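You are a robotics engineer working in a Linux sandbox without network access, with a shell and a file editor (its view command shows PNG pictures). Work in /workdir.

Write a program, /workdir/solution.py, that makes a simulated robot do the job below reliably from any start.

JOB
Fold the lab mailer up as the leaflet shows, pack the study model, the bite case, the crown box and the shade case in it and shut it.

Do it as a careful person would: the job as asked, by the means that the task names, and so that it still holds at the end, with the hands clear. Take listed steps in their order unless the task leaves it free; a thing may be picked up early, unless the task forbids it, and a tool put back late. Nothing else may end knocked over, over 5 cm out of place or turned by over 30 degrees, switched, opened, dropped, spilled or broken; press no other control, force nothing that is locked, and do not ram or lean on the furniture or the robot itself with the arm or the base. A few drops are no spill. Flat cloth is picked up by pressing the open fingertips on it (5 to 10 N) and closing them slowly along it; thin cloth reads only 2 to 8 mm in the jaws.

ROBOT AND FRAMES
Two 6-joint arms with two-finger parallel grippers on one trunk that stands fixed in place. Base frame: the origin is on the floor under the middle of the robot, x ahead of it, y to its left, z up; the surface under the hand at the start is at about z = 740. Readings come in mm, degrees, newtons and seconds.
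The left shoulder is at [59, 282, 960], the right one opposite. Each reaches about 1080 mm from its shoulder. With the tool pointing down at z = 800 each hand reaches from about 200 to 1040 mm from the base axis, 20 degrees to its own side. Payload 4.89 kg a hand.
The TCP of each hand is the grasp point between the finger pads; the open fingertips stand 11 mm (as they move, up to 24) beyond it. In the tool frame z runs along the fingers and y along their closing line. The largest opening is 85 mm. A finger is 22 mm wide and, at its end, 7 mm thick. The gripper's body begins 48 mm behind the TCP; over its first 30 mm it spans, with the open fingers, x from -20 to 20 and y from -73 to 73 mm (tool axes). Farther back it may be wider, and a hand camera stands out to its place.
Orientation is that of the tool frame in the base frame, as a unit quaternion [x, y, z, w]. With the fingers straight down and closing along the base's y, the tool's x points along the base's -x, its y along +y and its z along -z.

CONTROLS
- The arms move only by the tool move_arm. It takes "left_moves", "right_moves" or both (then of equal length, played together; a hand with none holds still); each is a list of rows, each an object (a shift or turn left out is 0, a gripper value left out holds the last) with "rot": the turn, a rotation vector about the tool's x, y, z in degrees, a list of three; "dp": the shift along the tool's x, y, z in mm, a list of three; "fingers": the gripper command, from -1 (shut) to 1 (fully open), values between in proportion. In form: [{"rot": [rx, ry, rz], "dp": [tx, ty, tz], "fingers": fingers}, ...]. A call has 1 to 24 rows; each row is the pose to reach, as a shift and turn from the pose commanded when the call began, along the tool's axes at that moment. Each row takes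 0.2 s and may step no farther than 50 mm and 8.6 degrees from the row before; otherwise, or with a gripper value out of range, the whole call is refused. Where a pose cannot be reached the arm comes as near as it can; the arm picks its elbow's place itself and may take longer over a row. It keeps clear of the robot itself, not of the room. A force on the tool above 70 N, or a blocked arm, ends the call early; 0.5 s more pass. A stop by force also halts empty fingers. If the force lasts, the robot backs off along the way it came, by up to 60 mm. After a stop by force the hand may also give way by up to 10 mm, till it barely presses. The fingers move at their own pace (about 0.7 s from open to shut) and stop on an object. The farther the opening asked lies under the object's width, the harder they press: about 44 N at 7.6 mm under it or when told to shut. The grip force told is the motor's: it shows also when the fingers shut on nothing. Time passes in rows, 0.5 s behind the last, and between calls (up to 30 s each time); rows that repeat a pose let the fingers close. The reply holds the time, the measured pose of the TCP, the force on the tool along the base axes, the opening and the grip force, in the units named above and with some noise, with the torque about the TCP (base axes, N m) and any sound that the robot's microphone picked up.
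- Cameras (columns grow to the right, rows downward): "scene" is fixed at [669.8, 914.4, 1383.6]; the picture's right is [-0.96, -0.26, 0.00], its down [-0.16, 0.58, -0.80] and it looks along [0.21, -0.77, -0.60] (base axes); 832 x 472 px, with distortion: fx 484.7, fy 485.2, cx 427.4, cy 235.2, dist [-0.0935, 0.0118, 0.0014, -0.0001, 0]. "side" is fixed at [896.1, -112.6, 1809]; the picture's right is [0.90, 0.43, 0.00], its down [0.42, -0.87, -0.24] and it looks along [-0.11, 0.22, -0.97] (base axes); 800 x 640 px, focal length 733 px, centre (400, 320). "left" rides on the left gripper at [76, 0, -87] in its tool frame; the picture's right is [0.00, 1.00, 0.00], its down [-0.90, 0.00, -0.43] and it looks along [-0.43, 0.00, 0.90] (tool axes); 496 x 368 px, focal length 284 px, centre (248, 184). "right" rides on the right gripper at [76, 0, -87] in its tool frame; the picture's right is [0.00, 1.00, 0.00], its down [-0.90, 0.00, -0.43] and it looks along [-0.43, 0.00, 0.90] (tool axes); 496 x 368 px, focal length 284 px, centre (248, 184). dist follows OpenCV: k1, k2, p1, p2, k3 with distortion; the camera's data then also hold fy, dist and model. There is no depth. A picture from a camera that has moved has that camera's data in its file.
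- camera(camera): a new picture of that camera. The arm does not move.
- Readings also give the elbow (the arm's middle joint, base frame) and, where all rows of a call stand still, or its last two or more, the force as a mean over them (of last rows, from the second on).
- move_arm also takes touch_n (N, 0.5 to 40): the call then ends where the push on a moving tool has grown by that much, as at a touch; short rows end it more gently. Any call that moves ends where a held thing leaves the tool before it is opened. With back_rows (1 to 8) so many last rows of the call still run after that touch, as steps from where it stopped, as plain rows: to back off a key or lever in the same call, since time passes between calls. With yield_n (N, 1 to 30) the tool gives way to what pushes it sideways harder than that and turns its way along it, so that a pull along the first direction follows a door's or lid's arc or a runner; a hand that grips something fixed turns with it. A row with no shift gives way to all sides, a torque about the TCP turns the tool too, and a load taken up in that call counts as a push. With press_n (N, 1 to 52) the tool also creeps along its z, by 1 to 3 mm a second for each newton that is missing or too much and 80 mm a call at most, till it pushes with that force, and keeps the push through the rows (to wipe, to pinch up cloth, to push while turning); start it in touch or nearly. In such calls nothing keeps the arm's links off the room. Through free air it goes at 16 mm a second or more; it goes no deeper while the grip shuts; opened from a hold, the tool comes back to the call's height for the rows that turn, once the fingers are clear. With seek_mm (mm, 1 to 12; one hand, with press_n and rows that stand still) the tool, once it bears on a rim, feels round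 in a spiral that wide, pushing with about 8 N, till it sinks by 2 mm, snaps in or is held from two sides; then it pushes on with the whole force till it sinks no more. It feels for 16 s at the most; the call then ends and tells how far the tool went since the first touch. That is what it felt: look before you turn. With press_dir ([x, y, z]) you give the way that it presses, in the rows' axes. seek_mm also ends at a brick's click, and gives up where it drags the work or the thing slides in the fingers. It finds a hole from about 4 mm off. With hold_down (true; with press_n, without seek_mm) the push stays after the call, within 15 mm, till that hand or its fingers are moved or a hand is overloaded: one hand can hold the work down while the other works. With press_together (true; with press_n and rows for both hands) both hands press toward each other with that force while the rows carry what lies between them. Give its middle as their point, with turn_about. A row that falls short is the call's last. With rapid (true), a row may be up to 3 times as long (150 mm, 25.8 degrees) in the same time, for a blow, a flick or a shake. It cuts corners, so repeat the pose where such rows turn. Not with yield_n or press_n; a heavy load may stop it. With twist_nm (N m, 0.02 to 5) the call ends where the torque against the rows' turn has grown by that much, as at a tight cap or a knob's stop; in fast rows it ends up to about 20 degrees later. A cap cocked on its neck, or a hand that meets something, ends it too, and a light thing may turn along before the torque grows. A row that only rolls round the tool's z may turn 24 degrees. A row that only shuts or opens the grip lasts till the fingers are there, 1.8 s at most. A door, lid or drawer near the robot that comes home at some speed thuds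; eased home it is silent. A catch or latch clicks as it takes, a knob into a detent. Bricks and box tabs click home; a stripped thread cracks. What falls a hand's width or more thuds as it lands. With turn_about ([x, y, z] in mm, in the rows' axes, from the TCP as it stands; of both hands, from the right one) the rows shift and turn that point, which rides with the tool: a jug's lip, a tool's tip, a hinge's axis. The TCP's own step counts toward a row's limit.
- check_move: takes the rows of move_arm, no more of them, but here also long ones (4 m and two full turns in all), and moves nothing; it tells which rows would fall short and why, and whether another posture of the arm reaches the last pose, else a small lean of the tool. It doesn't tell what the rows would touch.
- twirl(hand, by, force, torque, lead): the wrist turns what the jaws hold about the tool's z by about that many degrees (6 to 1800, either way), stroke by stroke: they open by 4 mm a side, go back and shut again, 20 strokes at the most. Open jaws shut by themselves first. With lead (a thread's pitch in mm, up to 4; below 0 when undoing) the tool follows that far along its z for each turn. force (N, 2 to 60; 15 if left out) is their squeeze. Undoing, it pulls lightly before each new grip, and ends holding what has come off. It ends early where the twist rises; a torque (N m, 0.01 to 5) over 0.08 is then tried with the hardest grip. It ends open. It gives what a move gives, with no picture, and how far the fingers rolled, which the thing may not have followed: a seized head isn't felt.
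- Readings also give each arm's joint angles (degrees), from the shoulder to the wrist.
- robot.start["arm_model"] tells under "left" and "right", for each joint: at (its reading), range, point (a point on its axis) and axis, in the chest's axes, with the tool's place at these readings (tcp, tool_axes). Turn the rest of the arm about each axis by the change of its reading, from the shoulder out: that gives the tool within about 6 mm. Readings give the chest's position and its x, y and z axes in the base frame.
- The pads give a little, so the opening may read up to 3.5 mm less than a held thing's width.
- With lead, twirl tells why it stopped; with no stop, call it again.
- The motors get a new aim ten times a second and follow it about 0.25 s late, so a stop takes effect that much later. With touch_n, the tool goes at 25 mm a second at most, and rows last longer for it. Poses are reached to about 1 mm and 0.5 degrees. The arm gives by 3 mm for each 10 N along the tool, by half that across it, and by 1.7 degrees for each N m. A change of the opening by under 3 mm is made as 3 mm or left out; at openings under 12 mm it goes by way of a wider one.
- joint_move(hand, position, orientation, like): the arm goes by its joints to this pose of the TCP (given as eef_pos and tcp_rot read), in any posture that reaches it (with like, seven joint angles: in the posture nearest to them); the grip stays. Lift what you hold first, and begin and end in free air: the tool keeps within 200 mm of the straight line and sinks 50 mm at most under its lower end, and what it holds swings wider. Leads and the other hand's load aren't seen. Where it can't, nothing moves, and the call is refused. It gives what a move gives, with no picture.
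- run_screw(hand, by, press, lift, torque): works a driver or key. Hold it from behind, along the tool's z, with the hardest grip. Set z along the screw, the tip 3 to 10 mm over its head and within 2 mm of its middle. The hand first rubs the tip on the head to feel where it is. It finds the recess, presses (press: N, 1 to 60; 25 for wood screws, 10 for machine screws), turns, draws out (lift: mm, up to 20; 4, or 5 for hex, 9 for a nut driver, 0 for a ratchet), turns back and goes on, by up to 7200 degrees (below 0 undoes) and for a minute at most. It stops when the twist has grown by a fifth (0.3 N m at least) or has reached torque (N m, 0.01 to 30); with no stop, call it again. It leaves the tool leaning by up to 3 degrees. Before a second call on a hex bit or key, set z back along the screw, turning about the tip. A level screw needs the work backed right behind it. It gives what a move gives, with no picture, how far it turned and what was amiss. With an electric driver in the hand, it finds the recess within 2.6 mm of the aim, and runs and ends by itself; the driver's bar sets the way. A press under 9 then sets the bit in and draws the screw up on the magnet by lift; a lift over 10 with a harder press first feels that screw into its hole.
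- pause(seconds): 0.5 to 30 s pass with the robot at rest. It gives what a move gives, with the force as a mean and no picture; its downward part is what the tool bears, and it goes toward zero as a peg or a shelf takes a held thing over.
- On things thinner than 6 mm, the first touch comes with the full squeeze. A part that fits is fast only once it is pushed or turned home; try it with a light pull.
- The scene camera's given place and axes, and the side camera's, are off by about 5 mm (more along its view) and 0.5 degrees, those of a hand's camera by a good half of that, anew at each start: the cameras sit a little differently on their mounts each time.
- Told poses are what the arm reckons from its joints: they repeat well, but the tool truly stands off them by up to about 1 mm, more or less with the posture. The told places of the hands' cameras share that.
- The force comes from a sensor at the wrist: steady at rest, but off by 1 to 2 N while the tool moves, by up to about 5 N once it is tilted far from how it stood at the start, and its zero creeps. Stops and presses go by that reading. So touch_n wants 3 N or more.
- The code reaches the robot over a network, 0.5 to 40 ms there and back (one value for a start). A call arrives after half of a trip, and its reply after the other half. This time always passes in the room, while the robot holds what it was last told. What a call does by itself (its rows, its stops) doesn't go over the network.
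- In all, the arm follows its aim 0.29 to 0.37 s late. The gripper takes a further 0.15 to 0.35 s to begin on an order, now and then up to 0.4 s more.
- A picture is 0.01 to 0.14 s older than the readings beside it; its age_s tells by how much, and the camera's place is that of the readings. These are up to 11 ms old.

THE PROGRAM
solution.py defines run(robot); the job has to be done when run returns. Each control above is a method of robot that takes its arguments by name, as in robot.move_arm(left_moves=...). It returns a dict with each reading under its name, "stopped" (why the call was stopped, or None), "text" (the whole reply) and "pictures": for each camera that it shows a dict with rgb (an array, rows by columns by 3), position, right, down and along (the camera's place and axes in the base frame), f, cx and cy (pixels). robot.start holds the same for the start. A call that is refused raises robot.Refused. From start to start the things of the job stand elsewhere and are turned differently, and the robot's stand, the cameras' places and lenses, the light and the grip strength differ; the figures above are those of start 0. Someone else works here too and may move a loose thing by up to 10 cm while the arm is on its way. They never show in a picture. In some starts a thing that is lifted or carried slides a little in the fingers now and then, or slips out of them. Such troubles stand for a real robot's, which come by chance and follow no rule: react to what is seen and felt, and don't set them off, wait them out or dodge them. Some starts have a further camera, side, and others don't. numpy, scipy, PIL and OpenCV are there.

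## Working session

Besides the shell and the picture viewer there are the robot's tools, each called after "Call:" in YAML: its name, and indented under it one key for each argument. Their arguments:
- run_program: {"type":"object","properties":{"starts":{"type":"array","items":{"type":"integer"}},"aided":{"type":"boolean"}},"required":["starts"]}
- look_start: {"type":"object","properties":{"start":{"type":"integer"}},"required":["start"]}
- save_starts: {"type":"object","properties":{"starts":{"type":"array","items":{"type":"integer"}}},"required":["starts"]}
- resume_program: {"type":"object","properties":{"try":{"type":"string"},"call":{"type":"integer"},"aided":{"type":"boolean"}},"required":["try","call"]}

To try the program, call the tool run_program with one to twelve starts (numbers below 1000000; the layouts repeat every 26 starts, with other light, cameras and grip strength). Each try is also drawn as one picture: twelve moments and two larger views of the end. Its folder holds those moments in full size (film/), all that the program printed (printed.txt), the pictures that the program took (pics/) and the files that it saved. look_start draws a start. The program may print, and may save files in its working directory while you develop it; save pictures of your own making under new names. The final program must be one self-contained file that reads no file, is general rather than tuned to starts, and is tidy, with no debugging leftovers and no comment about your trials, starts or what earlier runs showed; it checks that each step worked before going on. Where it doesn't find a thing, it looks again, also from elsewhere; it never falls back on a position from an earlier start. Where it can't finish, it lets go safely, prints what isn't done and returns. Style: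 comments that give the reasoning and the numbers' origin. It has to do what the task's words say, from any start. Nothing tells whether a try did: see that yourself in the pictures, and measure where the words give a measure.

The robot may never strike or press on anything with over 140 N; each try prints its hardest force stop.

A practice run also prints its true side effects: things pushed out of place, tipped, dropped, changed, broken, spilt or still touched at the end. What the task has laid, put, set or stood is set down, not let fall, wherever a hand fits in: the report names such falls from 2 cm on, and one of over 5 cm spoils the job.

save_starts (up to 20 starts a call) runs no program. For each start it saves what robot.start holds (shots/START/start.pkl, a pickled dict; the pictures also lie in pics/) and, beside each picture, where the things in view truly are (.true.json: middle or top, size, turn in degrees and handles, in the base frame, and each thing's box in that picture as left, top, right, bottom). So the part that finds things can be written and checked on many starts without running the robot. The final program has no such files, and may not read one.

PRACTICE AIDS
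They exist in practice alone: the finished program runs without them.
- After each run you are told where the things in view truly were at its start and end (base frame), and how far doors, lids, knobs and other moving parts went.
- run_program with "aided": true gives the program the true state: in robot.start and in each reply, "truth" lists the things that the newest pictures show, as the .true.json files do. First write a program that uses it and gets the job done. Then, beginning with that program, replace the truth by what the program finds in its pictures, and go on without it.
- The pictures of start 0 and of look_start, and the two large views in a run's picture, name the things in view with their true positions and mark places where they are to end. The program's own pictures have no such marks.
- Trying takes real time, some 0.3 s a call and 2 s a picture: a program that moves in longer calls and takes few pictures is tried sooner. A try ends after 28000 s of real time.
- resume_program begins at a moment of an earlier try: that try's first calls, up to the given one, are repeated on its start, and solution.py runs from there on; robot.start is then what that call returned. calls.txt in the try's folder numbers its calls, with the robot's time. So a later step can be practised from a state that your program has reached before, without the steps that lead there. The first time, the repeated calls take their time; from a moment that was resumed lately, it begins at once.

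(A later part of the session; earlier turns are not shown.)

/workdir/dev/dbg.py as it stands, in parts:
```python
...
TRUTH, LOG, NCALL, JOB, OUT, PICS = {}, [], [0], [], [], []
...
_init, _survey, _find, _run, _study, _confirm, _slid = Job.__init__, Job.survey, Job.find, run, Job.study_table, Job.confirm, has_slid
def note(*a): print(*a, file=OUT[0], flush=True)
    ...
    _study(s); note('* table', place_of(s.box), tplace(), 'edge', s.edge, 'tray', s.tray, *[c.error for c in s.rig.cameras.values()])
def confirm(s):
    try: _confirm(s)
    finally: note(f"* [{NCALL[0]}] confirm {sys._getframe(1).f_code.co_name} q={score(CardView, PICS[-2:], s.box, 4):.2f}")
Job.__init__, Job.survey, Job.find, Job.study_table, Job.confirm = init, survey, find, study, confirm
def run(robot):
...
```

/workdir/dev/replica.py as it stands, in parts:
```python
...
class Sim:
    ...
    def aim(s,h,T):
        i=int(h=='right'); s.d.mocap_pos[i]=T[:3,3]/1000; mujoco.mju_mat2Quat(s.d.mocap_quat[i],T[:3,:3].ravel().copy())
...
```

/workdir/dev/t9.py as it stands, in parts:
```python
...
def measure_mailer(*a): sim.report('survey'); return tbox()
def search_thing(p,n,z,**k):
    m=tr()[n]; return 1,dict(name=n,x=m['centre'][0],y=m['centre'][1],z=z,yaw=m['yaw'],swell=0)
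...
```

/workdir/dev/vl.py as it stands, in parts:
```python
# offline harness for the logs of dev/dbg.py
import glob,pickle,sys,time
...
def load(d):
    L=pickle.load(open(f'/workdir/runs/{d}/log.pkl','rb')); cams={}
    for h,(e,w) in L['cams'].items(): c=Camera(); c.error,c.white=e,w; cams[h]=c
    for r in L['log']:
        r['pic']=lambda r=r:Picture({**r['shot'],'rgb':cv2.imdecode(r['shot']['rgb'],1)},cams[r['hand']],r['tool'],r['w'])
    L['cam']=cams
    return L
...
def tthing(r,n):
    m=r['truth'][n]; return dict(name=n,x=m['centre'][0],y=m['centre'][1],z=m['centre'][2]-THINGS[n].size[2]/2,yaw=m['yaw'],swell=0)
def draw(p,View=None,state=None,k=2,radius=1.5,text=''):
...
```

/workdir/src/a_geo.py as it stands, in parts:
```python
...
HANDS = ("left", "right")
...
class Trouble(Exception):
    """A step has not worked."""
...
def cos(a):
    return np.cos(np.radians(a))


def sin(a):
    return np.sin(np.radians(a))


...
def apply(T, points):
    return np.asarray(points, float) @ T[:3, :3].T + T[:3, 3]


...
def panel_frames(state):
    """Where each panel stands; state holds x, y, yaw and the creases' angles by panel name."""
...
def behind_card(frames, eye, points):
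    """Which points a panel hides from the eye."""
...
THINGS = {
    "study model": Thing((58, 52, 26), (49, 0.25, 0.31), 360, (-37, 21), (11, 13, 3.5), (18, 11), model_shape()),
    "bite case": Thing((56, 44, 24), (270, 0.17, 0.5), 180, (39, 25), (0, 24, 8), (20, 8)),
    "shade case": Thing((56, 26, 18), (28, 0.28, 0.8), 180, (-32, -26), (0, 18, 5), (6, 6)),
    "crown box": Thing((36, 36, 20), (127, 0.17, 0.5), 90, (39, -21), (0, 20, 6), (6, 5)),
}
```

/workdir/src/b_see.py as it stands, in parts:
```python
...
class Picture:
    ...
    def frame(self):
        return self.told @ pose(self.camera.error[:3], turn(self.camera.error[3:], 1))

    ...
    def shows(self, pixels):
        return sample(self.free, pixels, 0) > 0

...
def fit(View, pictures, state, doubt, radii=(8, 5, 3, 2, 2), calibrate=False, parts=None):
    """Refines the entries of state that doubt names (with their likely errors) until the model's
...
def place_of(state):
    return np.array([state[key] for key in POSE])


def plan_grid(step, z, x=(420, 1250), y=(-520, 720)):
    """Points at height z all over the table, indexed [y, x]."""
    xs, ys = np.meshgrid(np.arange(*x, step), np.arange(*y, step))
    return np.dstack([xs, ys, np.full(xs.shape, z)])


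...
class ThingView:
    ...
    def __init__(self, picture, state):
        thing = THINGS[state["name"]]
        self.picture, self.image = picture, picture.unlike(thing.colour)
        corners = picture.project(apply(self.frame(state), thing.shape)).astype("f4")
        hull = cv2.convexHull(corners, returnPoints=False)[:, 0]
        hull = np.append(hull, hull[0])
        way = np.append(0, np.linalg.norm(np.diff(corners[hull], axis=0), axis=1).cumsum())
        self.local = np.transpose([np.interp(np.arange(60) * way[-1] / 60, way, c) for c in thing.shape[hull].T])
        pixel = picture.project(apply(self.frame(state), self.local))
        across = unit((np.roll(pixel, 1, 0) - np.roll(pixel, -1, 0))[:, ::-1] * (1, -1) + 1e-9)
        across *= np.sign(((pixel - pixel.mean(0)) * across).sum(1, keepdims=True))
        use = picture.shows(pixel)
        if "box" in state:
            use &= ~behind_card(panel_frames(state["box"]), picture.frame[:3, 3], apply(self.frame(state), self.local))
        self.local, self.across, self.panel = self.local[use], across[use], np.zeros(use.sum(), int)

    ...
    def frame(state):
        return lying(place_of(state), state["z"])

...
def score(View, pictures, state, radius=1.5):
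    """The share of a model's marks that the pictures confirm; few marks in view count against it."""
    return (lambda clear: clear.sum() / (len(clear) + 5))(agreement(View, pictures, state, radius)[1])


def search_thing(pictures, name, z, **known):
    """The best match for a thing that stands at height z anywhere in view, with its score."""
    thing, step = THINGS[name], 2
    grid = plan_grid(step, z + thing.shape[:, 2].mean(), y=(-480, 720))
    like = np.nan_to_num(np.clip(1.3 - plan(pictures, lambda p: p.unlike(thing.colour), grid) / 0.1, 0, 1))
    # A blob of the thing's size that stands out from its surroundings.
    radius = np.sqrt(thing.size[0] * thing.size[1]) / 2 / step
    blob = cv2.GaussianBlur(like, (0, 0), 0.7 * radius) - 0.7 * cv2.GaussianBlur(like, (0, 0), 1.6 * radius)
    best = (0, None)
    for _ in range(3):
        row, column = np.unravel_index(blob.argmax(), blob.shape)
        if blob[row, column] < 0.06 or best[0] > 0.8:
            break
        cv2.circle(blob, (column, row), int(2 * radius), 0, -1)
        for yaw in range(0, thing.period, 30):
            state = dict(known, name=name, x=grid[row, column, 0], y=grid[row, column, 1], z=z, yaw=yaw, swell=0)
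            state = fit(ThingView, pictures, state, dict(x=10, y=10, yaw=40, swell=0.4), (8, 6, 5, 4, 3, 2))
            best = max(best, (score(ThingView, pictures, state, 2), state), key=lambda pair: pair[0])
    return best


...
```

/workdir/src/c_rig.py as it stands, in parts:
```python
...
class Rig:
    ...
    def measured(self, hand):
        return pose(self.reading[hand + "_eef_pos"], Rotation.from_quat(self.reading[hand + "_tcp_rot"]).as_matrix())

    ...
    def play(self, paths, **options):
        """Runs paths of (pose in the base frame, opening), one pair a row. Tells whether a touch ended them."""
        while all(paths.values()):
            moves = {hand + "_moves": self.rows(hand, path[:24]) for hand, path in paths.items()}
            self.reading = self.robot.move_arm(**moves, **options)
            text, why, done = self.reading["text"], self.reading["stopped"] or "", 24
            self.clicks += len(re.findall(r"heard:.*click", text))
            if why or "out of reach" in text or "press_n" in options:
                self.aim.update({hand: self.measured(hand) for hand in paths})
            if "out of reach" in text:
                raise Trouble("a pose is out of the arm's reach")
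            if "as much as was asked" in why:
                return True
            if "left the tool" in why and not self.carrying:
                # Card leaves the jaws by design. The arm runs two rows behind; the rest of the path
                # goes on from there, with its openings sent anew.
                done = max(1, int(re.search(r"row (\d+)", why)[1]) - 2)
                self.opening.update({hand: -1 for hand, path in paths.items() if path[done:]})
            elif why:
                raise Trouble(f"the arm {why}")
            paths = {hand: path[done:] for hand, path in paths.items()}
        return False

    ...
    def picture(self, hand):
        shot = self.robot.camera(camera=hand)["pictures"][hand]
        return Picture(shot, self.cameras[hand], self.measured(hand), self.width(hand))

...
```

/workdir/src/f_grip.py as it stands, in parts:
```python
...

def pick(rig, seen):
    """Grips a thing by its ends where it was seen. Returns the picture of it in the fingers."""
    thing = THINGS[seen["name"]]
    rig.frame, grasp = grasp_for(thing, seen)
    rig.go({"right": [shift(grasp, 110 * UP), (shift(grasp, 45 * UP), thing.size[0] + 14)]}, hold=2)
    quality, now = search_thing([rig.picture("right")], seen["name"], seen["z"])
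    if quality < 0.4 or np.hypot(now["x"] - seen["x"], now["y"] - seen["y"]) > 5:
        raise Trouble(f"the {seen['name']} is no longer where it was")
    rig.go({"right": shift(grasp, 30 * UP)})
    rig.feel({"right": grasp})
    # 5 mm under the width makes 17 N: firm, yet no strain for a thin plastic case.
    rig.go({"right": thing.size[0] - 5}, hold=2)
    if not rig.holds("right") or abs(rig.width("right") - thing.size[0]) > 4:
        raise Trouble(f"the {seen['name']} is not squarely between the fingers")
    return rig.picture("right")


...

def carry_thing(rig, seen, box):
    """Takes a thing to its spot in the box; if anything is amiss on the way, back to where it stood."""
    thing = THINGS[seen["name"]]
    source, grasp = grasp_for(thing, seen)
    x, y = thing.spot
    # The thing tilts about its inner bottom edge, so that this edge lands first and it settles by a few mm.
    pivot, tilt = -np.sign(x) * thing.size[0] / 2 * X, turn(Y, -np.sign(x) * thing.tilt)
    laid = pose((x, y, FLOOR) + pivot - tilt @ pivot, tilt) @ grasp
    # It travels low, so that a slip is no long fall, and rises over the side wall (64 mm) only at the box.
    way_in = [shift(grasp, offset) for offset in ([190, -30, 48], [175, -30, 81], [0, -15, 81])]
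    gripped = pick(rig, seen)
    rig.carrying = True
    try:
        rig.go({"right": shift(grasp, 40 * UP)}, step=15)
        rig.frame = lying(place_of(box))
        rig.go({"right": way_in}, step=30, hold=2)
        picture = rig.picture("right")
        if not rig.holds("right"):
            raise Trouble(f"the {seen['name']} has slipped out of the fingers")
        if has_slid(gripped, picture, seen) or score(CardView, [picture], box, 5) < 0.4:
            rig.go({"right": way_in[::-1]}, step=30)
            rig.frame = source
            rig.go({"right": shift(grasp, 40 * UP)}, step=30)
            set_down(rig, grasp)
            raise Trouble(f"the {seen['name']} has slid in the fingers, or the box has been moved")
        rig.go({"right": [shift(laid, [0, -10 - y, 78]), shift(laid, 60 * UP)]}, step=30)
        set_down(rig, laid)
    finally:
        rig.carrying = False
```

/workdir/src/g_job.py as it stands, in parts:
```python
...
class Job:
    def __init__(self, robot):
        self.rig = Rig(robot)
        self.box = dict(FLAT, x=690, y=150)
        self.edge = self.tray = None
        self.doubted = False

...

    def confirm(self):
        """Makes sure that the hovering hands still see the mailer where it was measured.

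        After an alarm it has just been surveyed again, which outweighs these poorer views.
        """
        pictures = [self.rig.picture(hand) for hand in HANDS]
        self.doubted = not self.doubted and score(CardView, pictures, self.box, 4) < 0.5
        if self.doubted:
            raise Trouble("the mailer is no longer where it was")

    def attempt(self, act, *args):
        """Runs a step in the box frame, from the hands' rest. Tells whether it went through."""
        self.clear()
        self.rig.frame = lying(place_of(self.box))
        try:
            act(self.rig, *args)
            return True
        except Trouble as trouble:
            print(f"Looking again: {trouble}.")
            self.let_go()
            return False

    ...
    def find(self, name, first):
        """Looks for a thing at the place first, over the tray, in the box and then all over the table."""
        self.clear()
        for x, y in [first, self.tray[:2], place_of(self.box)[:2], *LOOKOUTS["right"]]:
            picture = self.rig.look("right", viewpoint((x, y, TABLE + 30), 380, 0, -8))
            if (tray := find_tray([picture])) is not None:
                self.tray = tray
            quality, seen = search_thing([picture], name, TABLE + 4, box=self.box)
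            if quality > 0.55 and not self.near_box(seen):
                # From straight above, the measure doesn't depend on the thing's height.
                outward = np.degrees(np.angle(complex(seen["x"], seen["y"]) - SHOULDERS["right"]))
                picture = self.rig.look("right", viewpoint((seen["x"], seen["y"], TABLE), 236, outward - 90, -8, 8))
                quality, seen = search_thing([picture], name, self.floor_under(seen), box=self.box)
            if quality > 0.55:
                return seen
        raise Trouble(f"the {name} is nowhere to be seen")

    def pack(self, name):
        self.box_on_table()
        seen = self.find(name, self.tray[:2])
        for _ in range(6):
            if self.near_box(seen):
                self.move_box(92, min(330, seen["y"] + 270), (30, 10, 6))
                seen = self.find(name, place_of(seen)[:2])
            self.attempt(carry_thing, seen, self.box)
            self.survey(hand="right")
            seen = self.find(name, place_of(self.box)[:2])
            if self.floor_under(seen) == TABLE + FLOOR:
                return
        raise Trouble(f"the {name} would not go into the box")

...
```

View /workdir/v/a.png

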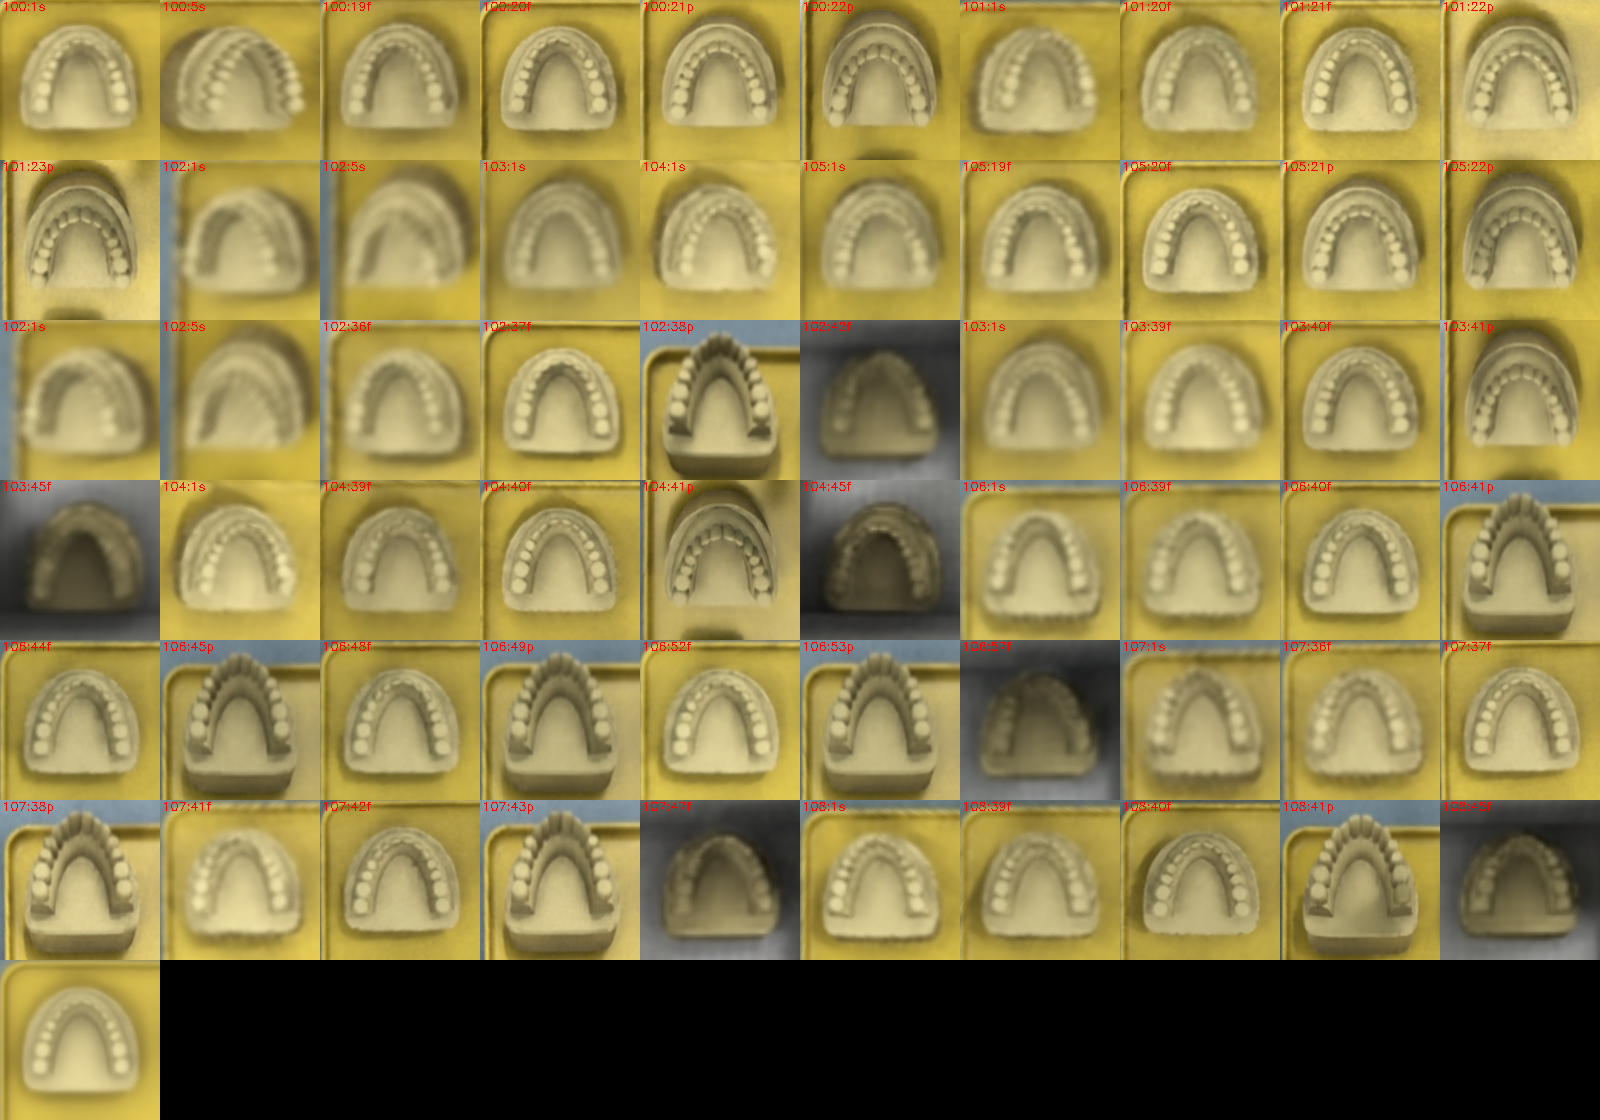

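```bash
cd /workdir && cat > /tmp/a.py <<'EOF'
exec(open('/workdir/dev/vl.py').read())
def chk(View,P,s):
    now=fit(View,P,s,dict(x=10,y=10),(12,8,5)); return np.hypot(*(place_of(now)-place_of(s))[:2]),score(View,P,now,4)
res={}
rng=np.random.default_rng(0)
for d in sorted(glob.glob('runs/042*')):
    L=load(d[5:])
    for i,r in enumerate(L['log']):
        if r['tag']=='pick' and r['w']>THINGS[r['name']].size[0]+8: V,P,s,k=ThingView,[r['pic']()],tthing(r,r['name']),r['name']
        elif r['tag']=='confirm' and r['hand']=='left': V,P,s,k=CardView,[r['pic'](),L['log'][i+1]['pic']()],r['box'],'box' if r['box']['right outer wall']>50 else 'card'
        else: continue
        R=res.setdefault(k,{})
        R.setdefault(0,[]).append(chk(V,P,s))
        for dist in (8,15,30,60):
            a=rng.uniform(0,360); R.setdefault(dist,[]).append(chk(V,P,{**s,'x':s['x']+dist*cos(a),'y':s['y']+dist*sin(a)}))
for k,R in res.items():
    a=np.array(R[0]); print(k,len(a),'max shift',np.sort(a[:,0])[-3:],'min q',(np.sort(a[:,1])[:3]*100).round(),'| missed (q of those with shift<5):',{d:sorted([round(q,2) for s,q in R[d] if s<5])[-3:] for d in (8,15,30,60)})
EOF
python /tmp/a.py | sed 's/np.float64//g'
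```

```text
card 58 max shift [1.3 1.4 1.7] min q [72. 83. 86.] | missed (q of those with shift<5): {8: [], 15: [np.float32(0.54), np.float32(0.55), np.float32(0.56)], 30: [np.float32(0.25), np.float32(0.31), np.float32(0.45)], 60: [np.float32(0.12), np.float32(0.17), np.float32(0.2)]}
box 18 max shift [1.3 1.4 1.7] min q [67. 72. 75.] | missed (q of those with shift<5): {8: [np.float32(0.48)], 15: [], 30: [], 60: [np.float32(0.07), np.float32(0.09)]}
study model 10 max shift [2.1 2.2 2.3] min q [59. 61. 62.] | missed (q of those with shift<5): {8: [np.float32(0.47), np.float32(0.52), np.float32(0.55)], 15: [np.float32(0.19), np.float32(0.48), np.float32(0.48)], 30: [np.float32(0.19), np.float32(0.3), np.float32(0.3)], 60: [np.float32(0.13), np.float32(0.16), np.float32(0.28)]}
bite case 6 max shift [1.2 1.4 1.6] min q [78. 85. 87.] | missed (q of those with shift<5): {8: [], 15: [], 30: [np.float32(0.28)], 60: [np.float32(0.01), np.float32(0.02), np.float32(0.05)]}
shade case 6 max shift [1.  1.1 1.3] min q [85. 86. 89.] | missed (q of those with shift<5): {8: [np.float32(0.6), np.float32(0.6)], 15: [np.float32(0.46)], 30: [np.float32(0.28), np.float32(0.37)], 60: [np.float32(0.0), np.float32(0.0), np.float32(0.14)]}
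crown box 6 max shift [0.6 0.8 1.2] min q [87. 88. 91.] | missed (q of those with shift<5): {8: [], 15: [], 30: [np.float32(0.13), np.float32(0.29)], 60: [np.float32(0.0), np.float32(0.0), np.float32(0.0)]}
```

```bash
cd /workdir && cat > dev/sub.py <<'EOF'
def sub(p,*pairs):
    s=open(p).read()
    for a,b in pairs:
        assert s.count(a)==1,(p,a,s.count(a))
        s=s.replace(a,b)
    open(p,'w').write(s)
EOF
python - <<'EOF'
exec(open('dev/sub.py').read())
sub('src/c_rig.py',
('''            if why or "out of reach" in text or "press_n" in options:
                self.aim.update({hand: self.measured(hand) for hand in paths})
            if "out of reach" in text:
''','''            short = [float(n) for pair in re.findall(r"short by ([\\d.]+) mm and ([\\d.]+) deg", text) for n in pair]
            if why or short or "press_n" in options:
                self.aim.update({hand: self.measured(hand) for hand in paths})
            if max(short, default=0) > 8:
'''))
sub('src/b_see.py',
('''def search_thing(pictures, name, z, **known):
    """The best match for a thing that stands at height z anywhere in view, with its score."""
''','''def search_thing(pictures, name, z, edge, box):
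    """The best match for a thing that stands at height z anywhere on the table, with its score."""
'''),
('grid = plan_grid(step, z + thing.shape[:, 2].mean(), y=(-480, 720))','grid = plan_grid(step, z + thing.shape[:, 2].mean(), (edge, edge + 500), (-520, 620))'),
('state = dict(known, name=name,','state = dict(box=box, name=name,'),
('''        use = picture.shows(pixel)
        if "box" in state:
            use &= ~behind_card(panel_frames(state["box"]), picture.frame[:3, 3], apply(self.frame(state), self.local))
''','''        use = picture.shows(pixel)
        use &= ~behind_card(panel_frames(state["box"]), picture.frame[:3, 3], apply(self.frame(state), self.local))
'''))
sub('src/f_grip.py',
('def pick(rig, seen):','def pick(rig, confirm, seen):'),
('''    quality, now = search_thing([rig.picture("right")], seen["name"], seen["z"])
    if quality < 0.4 or np.hypot(now["x"] - seen["x"], now["y"] - seen["y"]) > 5:
        raise Trouble(f"the {seen['name']} is no longer where it was")
''','''    confirm(seen)
'''),
('def carry_thing(rig, seen, box):','def carry_thing(rig, confirm, seen, box):'),
('gripped = pick(rig, seen)','gripped = pick(rig, confirm, seen)'))
s=open('src/g_job.py').read()
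a=s.index('    def confirm(self):'); b=s.index('    def attempt(')
s=s[:a]+'''    def confirm(self, seen=None):
        """Makes sure that the hovering hands see a thing, or else the mailer, where it was measured."""
        View, state, cameras = (ThingView, seen, ["right"]) if seen else (CardView, self.box, HANDS)
        # If an alarm was followed by the same measure from overhead, that outweighs these poorer views.
        doubted, self.doubted = self.doubted, None
        if doubted and same_place(state, doubted):
            return
        pictures = [self.rig.picture(hand) for hand in cameras]
        now = fit(View, pictures, state, dict(x=10, y=10), (12, 8, 5))
        if not same_place(state, now) or score(View, pictures, now, 4) < 0.57:
            self.doubted = state
            raise Trouble(f"the {state.get('name', 'mailer')} may have been moved")

'''+s[b:]
s=s.replace("self.doubted = False","self.doubted = None").replace("self.attempt(carry_thing, seen","self.attempt(carry_thing, self.confirm, seen").replace(", box=self.box)",", self.edge, self.box)")
open('src/g_job.py','w').write(s)
sub('src/b_see.py',('''def plan_grid(''','''def same_place(a, b):
    return np.hypot(a["x"] - b["x"], a["y"] - b["y"]) < 4


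def plan_grid('''))
sub('dev/dbg.py',('''def confirm(s):
    try: _confirm(s)
    finally: note(f"* [{NCALL[0]}] confirm {sys._getframe(1).f_code.co_name} q={score(CardView, PICS[-2:], s.box, 4):.2f}")
''','''def confirm(s, seen=None):
    try: _confirm(s, seen)
    finally: note(f"* [{NCALL[0]}] confirm {sys._getframe(1).f_code.co_name} q={score(ThingView, PICS[-1:], seen, 4) if seen else score(CardView, PICS[-2:], s.box, 4):.2f}")
'''))
sub('dev/vl.py',("yaw=m['yaw'],swell=0)","yaw=m['yaw'],swell=0,box=r['box'])"))
for f in ('dev/t8.py','dev/t9.py'): sub(f,("def search_thing(p,n,z,**k):","def search_thing(p,n,z,*k):"))
EOF
grep -h "out of reach" runs/0[34]*/*.txt | cut -c1-330 | sort | uniq | head -8; for s in 102 103 104 106 107 108; do grep "heard" runs/042_start$s/trace.txt | cut -c1-60 | tr '\n' ' '; grep -c "roll_side:1049" runs/042_start$s/trace.txt; done; grep "roll_side" runs/042_start107/trace.txt | head -24 | sed 's/RBE=9. RFE=9.//; s/tcp.*//' | cut -c1-190
```

```text
  SHORT 16 ['right hand out of reach, approached as far as the arm can: row 11 (row 11: joint 3 at its end (1 is at the shoulder); short by 39.0 mm and 2.0 degrees)']
  [65] clear:1177 ['right hand out of reach, approached as far as the arm can: row 14 (row 14: joint 3 at its end (1 is at the shoulder); short by 18.0 mm and 0.0 degrees)', 'stops so far: 1, the hardest at 70 N']
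  [66] clear:1177 ['right hand out of reach, approached as far as the arm can: row 1 (row 1: joint 3 at its end (1 is at the shoulder); short by 17.0 mm and 0.0 degrees)', 'stops so far: 1, the hardest at 70 N']
* [157] roll_side:1054 ["left hand out of reach, approached as far as the arm can: row 1 (row 1: the arm can't take that pose from this posture; short by 0.0 mm and 3.0 degrees)"]
* [151] roll_side:1048 ['heard: click, click'] * [176] roll_side:1048 ['heard: click, click'] 2
* [166] roll_side:1052 ['heard: click, click'] * [194] roll_side:1048 ['heard: click, click'] 3
* [164] roll_side:1048 ['heard: click, click'] * [190] roll_side:1048 ['heard: click, click'] 2
* [166] roll_side:1048 ['heard: click, click'] * [191] roll_side:1048 ['heard: click, click'] 2
* [155] roll_side:1048 ['heard: click, click'] * [183] roll_side:1048 ['heard: click, click'] 3
* [175] roll_side:1048 ['heard: click, click'] * [201] roll_side:1048 ['heard: click, click'] 4
[131] t=280 roll_side:1025  [591. 260. -90.] BW=74 FW=78 LBE=94 LFE=91  | F [-0.9  0.1  1.9] [ 0.2 -0.4  0. ] w 0.0 0.0 35.5 
* [133] confirm roll_side q=0.96
[140] t=298 roll_side:1034  [591. 260. -90.] BW=77 FW=84 LBE=94 LFE=91  | F [-1.5  0.6  2.3] [-5.6 -7.8 34.4] w 0.0 0.0 33.9 
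[141] t=301 roll_side:1035  [591. 260. -90.] BW=77 FW=84 LBE=94 LFE=91  | F [-1.7  1.   1.3] [-5.5 -7.3 34.1] w 0.0 0.0 34.0 
[142] t=306 roll_side:1036  [591. 260. -90.] BW=77 FW=84 LBE=94 LFE=91 LIW=6 LOW=88 LWT=7  | F [-1.4  2.1  1.9] [-5.1 -7.2 34.2] w 0.0 0.0 34.0 
[143] t=308 roll_side:1039  [591. 260. -90.] BW=77 FW=84 LBE=94 LFE=91 LIW=4 LOW=87 LWT=5  | F [-1.8  1.   2.1] [-5.1 -7.2 34.3] w 51.5 0.0 33.7 
[144] t=311 roll_side:1040  [591. 260. -90.] BW=77 FW=84 LBE=96 LFE=105 LIW=13 LOW=92 LWT=42  | F [0.2 2.3 2.6] [-5.  -7.  34.1] w 51.5 0.0 34.1 
[145] t=313 roll_side:1041  [591. 260. -90.] BW=78 FW=84 LBE=100 LFE=106 LIW=47 LOW=92 LWT=65  | F [-0.8  0.1  2.4] [-4.6 -6.7 33.8] w 51.9 0.0 34.5 
[146] t=315 roll_side:1042  [591. 260. -90.] BW=78 FW=84 LBE=94 LFE=93 LIW=85 LOW=91 LWT=58  | F [ 0.  -1.6  2.8] [-4.3 -6.7 34. ] w 36.3 0.0 33.9 
[147] t=317 roll_side:1043  [592. 261. -90.] BW=78 FW=84 LBE=89 LFE=90 LIW=110 LOW=89 LWT=49  | F [-8.5 -2.1  9.4] [-3.2 -5.7 34.6] w 28.9 0.0 33.8 
[148] t=320 roll_side:1046  [593. 261. -91.] BW=79 FW=84 LBE=90 LFE=90 LIW=123 LOW=90 LWT=57  | F [ -2.3  -3.1 -15.3] [-2.1 -4.4 36.3] w 9.4 0.0 33.9 
[149] t=321 roll_side:1047  [593. 261. -91.] BW=80 FW=84 LBE=90 LFE=90 LIW=122 LOW=90 LWT=57  | F [-3.  -2.  10.5] [-0.3 -3.2 33.6] w 9.4 0.0 34.1 
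[150] t=322 roll_side:1048  [593. 261. -91.] BW=81 FW=84 LBE=90 LFE=90 LIW=120 LOW=90 LWT=59  | F [-6.6 -2.3 38.9] [ 0.  -3.7 34.8] w 9.4 0.0 34.1 
[151] t=324 roll_side:1049  [593. 261. -91.] BW=81 FW=84 LBE=90 LFE=90 LIW=119 LOW=90 LWT=61  | F [-9.8 -1.2 26.1] [-0.2 -4.2 35.3] w 9.8 0.0 34.0 
[152] t=325 roll_side:1052  [593. 261. -91.] BW=82 FW=84 LBE=91 LFE=93 LIW=99 LOW=91 LWT=65  | F [-6.8  9.6 33. ] [-0.3 -4.  35.1] w 28.5 0.0 34.2 
[153] t=328 roll_side:1046  [593. 262. -91.] BW=82 FW=84 LBE=90 LFE=90 LIW=110 LOW=90 LWT=70  | F [-3.5 -3.  10.1] [-2.6 -4.1 37.5] w 9.8 0.0 34.2 
[154] t=329 roll_side:1047  [593. 262. -91.] BW=83 FW=84 LBE=90 LFE=90 LIW=104 LOW=90 LWT=76  | F [-3.7 -0.5 38.1] [ 0.8 -0.7 33.1] w 9.8 0.0 34.0 
* [155] roll_side:1048 ['heard: click, click']
[155] t=331 roll_side:1048  [593. 262. -91.] BW=83 FW=87 LBE=90 LFE=90 LIW=97 LOW=90 LWT=83  | F [-1.3 -3.3 40. ] [ 1.1 -0.6 32.9] w 9.8 0.0 33.7 
[156] t=332 roll_side:1049  [593. 262. -91.] BW=87 FW=88 LBE=90 LFE=90 LIW=95 LOW=90 LWT=85  | F [ 1.6  1.7 14.2] [-0.5 -1.7 36.1] w 9.8 0.0 33.2 
* [157] roll_side:1054 ["left hand out of reach, approached as far as the arm can: row 1 (row 1: the arm can't take that pose from this posture; short by 0.0 mm and 3.0 degrees)"]
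[157] t=335 roll_side:1054  [593. 262. -91.] BW=88 FW=88 LBE=90 LFE=90 LIW=95 LOW=90 LWT=84  | F [0.6 0.  0.8] [-0.6 -1.9 34.7] w 60.8 0.0 34.0 
[166] t=352 roll_side:1025  [592. 260. -91.] BW=88 FW=88 LBE=90 LFE=90 LIW=95 LOW=90 LWT=84  | F [-0.6  0.3  0.1] [ 1.4 -2.5 -0.9] w 0.0 0.0 35.4 
* [168] confirm roll_side q=0.73
```

```bash
cd /workdir && for d in 041_start100 041_start101 041_start105 042_start102 042_start103 042_start104 042_start106 042_start107 042_start108; do echo $d $(grep "raise_walls" runs/$d/trace.txt | sed 's/.*\]  *\[\(.*\)\] BW/\1 BW/; s/LBE.*| F//; s/\] \[.*w/] w/' | awk '{$NF="";print}' | sed 's/^\[[0-9]*\] t=[0-9]* raise_walls:[0-9]*//; s/ 0.0 [0-9.]* tcp.*//' | sed -n '2,4p' | tr '\n' '|'); done; for d in 042_start108 042_start104; do grep "roll_side" runs/$d/trace.txt | grep -v "ROW\|confirm\|left the" | sed -n '8,24p' | sed 's/RBE=9. RFE=9.//; s/tcp.*//; s/ t=[0-9]* roll_side//' | cut -c1-150; done
```

```text
041_start100 [587. 261. -92.] BW=75 FW=80 [ 0.5 -0.5 3.6] w 65.2| [587. 261. -92.] BW=82 FW=92 [-1.3 -0.6 9.8] w 19.6| [587. 261. -92.] BW=80 FW=82 [-0.3 -0.5 0.2] w 22.4|
041_start101 [592. 261. -91.] BW=75 FW=81 [ 0.4 -1.3 3.9] w 64.4| [592. 261. -91.] BW=82 FW=91 [-1.2 -1.7 6.3] w 20.4| [592. 261. -91.] BW=81 FW=84 [-0.8 -1. 0.5] w 20.4|
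041_start105 [591. 261. -91.] BW=74 FW=80 [0.2 0. 3.3] w 64.8| [591. 261. -91.] BW=82 FW=92 [-1. -0.2 5.2] w 18.4| [591. 261. -91.] BW=81 FW=84 [-0.5 0.1 -0.1] w 22.4|
042_start102 [638. 262. -90.] BW=74 FW=81 [ 0.2 -0.3 3.5] w 65.6| [638. 262. -90.] BW=83 FW=92 [-1.1 -0.8 7.1] w 20.1| [638. 262. -90.] BW=82 FW=84 [-0.5 -0.2 -0.2] w 23.1|
042_start103 [589. 261. -90.] BW=74 FW=80 [0.5 0.6 2.9] w 64.4| [589. 261. -90.] BW=80 FW=92 [ 0.5 -0.1 7.2] w 19.5| [589. 261. -90.] BW=80 FW=84 [0.3 1.3 0. ] w 22.2|
042_start104 [589. 260. -90.] BW=75 FW=81 [0.5 0. 3.5] w 65.5| [589. 260. -90.] BW=83 FW=92 [-0.2 0.2 4.7] w 19.5| [589. 260. -90.] BW=82 FW=84 [-0.5 0. 0.1] w 22.5|
042_start106 [589. 261. -90.] BW=75 FW=80 [ 1. -0.6 3.4] w 64.8| [589. 261. -90.] BW=83 FW=92 [-0.4 -0.4 4.9] w 20.5| [589. 261. -90.] BW=82 FW=84 [-0.4 0. -0.7] w 20.5|
042_start107 [591. 260. -90.] BW=74 FW=82 [-0.1 -0.3 3.7] w 65.1| [591. 260. -90.] BW=77 FW=92 [ 1. -0.3 3.8] w 20.3| [591. 260. -90.] BW=77 FW=84 [-0.3 -0.1 0. ] w 23.0|
042_start108 [590. 260. -90.] BW=75 FW=81 [ 0.4 -0.3 2.9] w 64.7| [590. 260. -90.] BW=78 FW=92 [-1.2 1.2 6.9] w 19.6| [590. 260. -90.] BW=76 FW=85 [-0.3 0.2 -0.6] w 22.8|
[161]:1042  [590. 261. -90.] BW=76 FW=84 LBE=91 LFE=91 LIW=93 LOW=89 LWT=50  | F [-0.5 -0.8  3.3] [-5.  -5.2 35.2] w 36.4 0.0 31.7 
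[162]:1043  [592. 261. -91.] BW=77 FW=84 LBE=89 LFE=91 LIW=111 LOW=89 LWT=44  | F [-12.6  -1.9  13.9] [-2.5 -3.8 34.1] w 30.0 0.0 32.2 
[163]:1046  [593. 262. -91.] BW=78 FW=84 LBE=90 LFE=90 LIW=124 LOW=90 LWT=54  | F [ -2.6  -1.9 -11.1] [-1.7 -3.2 35.7] w 10.0 0.0 31.6 
[164]:1047  [593. 262. -91.] BW=79 FW=84 LBE=90 LFE=90 LIW=123 LOW=90 LWT=56  | F [-5.5  0.8 16.3] [-0.6 -1.9 32.9] w 9.6 0.0 31.8 
[165]:1048  [593. 262. -91.] BW=80 FW=84 LBE=90 LFE=90 LIW=122 LOW=90 LWT=58  | F [-5.9  0.6 32.4] [-1.  -1.4 34.6] w 9.2 0.0 32.0 
[166]:1049  [593. 262. -91.] BW=80 FW=84 LBE=90 LFE=90 LIW=121 LOW=90 LWT=58  | F [-8.6  1.5 20.1] [-1.1 -1.9 34.8] w 9.6 0.0 31.8 
[167]:1052  [593. 262. -91.] BW=81 FW=84 LBE=91 LFE=93 LIW=103 LOW=91 LWT=61  | F [-5.4 10.8 28.9] [-1.1 -1.8 34.7] w 28.3 0.0 31.6 
[168]:1046  [593. 262. -91.] BW=82 FW=84 LBE=90 LFE=90 LIW=120 LOW=90 LWT=59  | F [-5.6  0.3 -1.4] [-2.  -2.7 35.6] w 10.0 0.0 31.7 
[169]:1047  [593. 262. -91.] BW=82 FW=84 LBE=90 LFE=90 LIW=119 LOW=90 LWT=60  | F [-3.1 -1.2 33. ] [-0.9 -1.6 34.4] w 10.0 0.0 32.5 
[170]:1048  [593. 262. -91.] BW=82 FW=84 LBE=90 LFE=90 LIW=116 LOW=90 LWT=63  | F [-2.2  2.1 42.8] [-0.7 -1.4 34.1] w 10.0 0.0 32.3 
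[171]:1049  [593. 262. -91.] BW=82 FW=84 LBE=90 LFE=90 LIW=116 LOW=90 LWT=64  | F [ 3.1  1.4 21.3] [-2.  -2.4 35.4] w 10.0 0.0 31.9 
[172]:1052  [593. 262. -91.] BW=82 FW=84 LBE=91 LFE=91 LIW=108 LOW=91 LWT=69  | F [-1.9 23.1 34.5] [-1.2 -2.5 35. ] w 27.6 0.0 31.7 
[173]:1046  [593. 262. -91.] BW=83 FW=84 LBE=90 LFE=90 LIW=110 LOW=90 LWT=70  | F [-1.4  3.6  4.5] [-1.7 -2.6 35.7] w 9.6 0.0 32.1 
[174]:1047  [593. 262. -91.] BW=83 FW=84 LBE=90 LFE=90 LIW=104 LOW=90 LWT=76  | F [-0.3  3.  36.7] [-1.  -1.4 34.4] w 10.0 0.0 31.0 
* [175] roll_side:1048 ['heard: click, click']
[175]:1048  [593. 262. -91.] BW=83 FW=88 LBE=90 LFE=90 LIW=97 LOW=90 LWT=84  | F [ 1.2  3.  40.5] [-0.1 -1.1 34.1] w 10.0 0.0 31.5 
[176]:1049  [593. 262. -91.] BW=87 FW=88 LBE=90 LFE=90 LIW=95 LOW=90 LWT=86  | F [-4.7  5.7 21.2] [-3.4 -3.8 38.4] w 10.0 0.0 32.0 
[159]:1042 touch [589. 261. -90.] BW=82 FW=84 LBE=95 LFE=93 LIW=61 LOW=91 LWT=80  | F [-0.7 -0.3  1.5] [-5.  -6.8 34.9] w 36.8 0.0 15.9 
[160]:1042  [589. 261. -90.] BW=83 FW=84 LBE=93 LFE=91 LIW=61 LOW=90 LWT=81  | F [-1.2  1.3  2.6] [-5.5 -7.  35.4] w 34.9 0.0 16.0 
[161]:1043  [590. 261. -90.] BW=84 FW=84 LBE=93 LFE=93 LIW=70 LOW=91 LWT=90  | F [-4.1  2.1  3.8] [-4.7 -7.1 34.9] w 28.3 0.0 15.9 
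[162]:1046  [590. 261. -90.] BW=83 FW=84 LBE=90 LFE=90 LIW=111 LOW=90 LWT=69  | F [ -1.7  -0.8 -13.7] [-4.7 -6.5 36.9] w 9.7 0.0 16.3 
[163]:1047  [591. 261. -91.] BW=83 FW=84 LBE=90 LFE=90 LIW=110 LOW=90 LWT=70  | F [-1.9  1.2  9.6] [-2.9 -4.9 34.3] w 9.7 0.0 16.3 
* [164] roll_side:1048 ['heard: click, click']
[164]:1048  [591. 261. -91.] BW=88 FW=88 LBE=90 LFE=90 LIW=91 LOW=90 LWT=89  | F [-4.4  0.3 36.7] [-1.  -3.9 32.9] w 9.7 0.0 16.4 
[165]:1049  [591. 261. -91.] BW=88 FW=88 LBE=90 LFE=90 LIW=91 LOW=90 LWT=90  | F [-1.6  0.   7.9] [-2.7 -4.9 33.9] w 9.7 0.0 15.8 
[166]:1054  [591. 261. -91.] BW=88 FW=88 LBE=90 LFE=90 LIW=91 LOW=90 LWT=89  | F [-0.7 -0.5  1.1] [-2.6 -5.3 34.7] w 60.1 0.0 16.4 
[167]:1055  [591. 261. -91.] BW=88 FW=88 LBE=90 LFE=90 LIW=91 LOW=90 LWT=89  | F [-1.8 -0.2 -0.5] [-5.4 -5.1 35.2] w 60.1 0.0 16.1 
[174]:1025  [591. 261. -91.] BW=88 FW=88 LBE=90 LFE=90 LIW=91 LOW=90 LWT=89  | F [-1.   0.   0.1] [-0.5  0.2  1.5] w 0.0 0.0 20.4 
[179]:1034  [591. 261. -91.] BW=88 FW=88 LBE=90 LFE=90 LIW=91 LOW=90 LWT=89  | F [-7.1 -0.5 36.1] [ 0.1 -0.8  2.6] w 0.0 0.0 21.0 
[180]:1035  [591. 261. -91.] BW=88 FW=88 LBE=90 LFE=90 LIW=91 LOW=90 LWT=89  | F [-7.2 -0.3 36.3] [ 0.4 -1.6  2.8] w 0.0 0.0 21.2 
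[181]:1036  [591. 261. -91.] BW=88 FW=88 LBE=90 LFE=90 LIW=91 LOW=90 LWT=89  RIW=6 RWT=6 | F [-7.  -0.7 36.3] [-0.1 -2.9  2.8] w 0.0 0.0 21.0 
* [190] roll_side:1048 ['heard: click, click']
```

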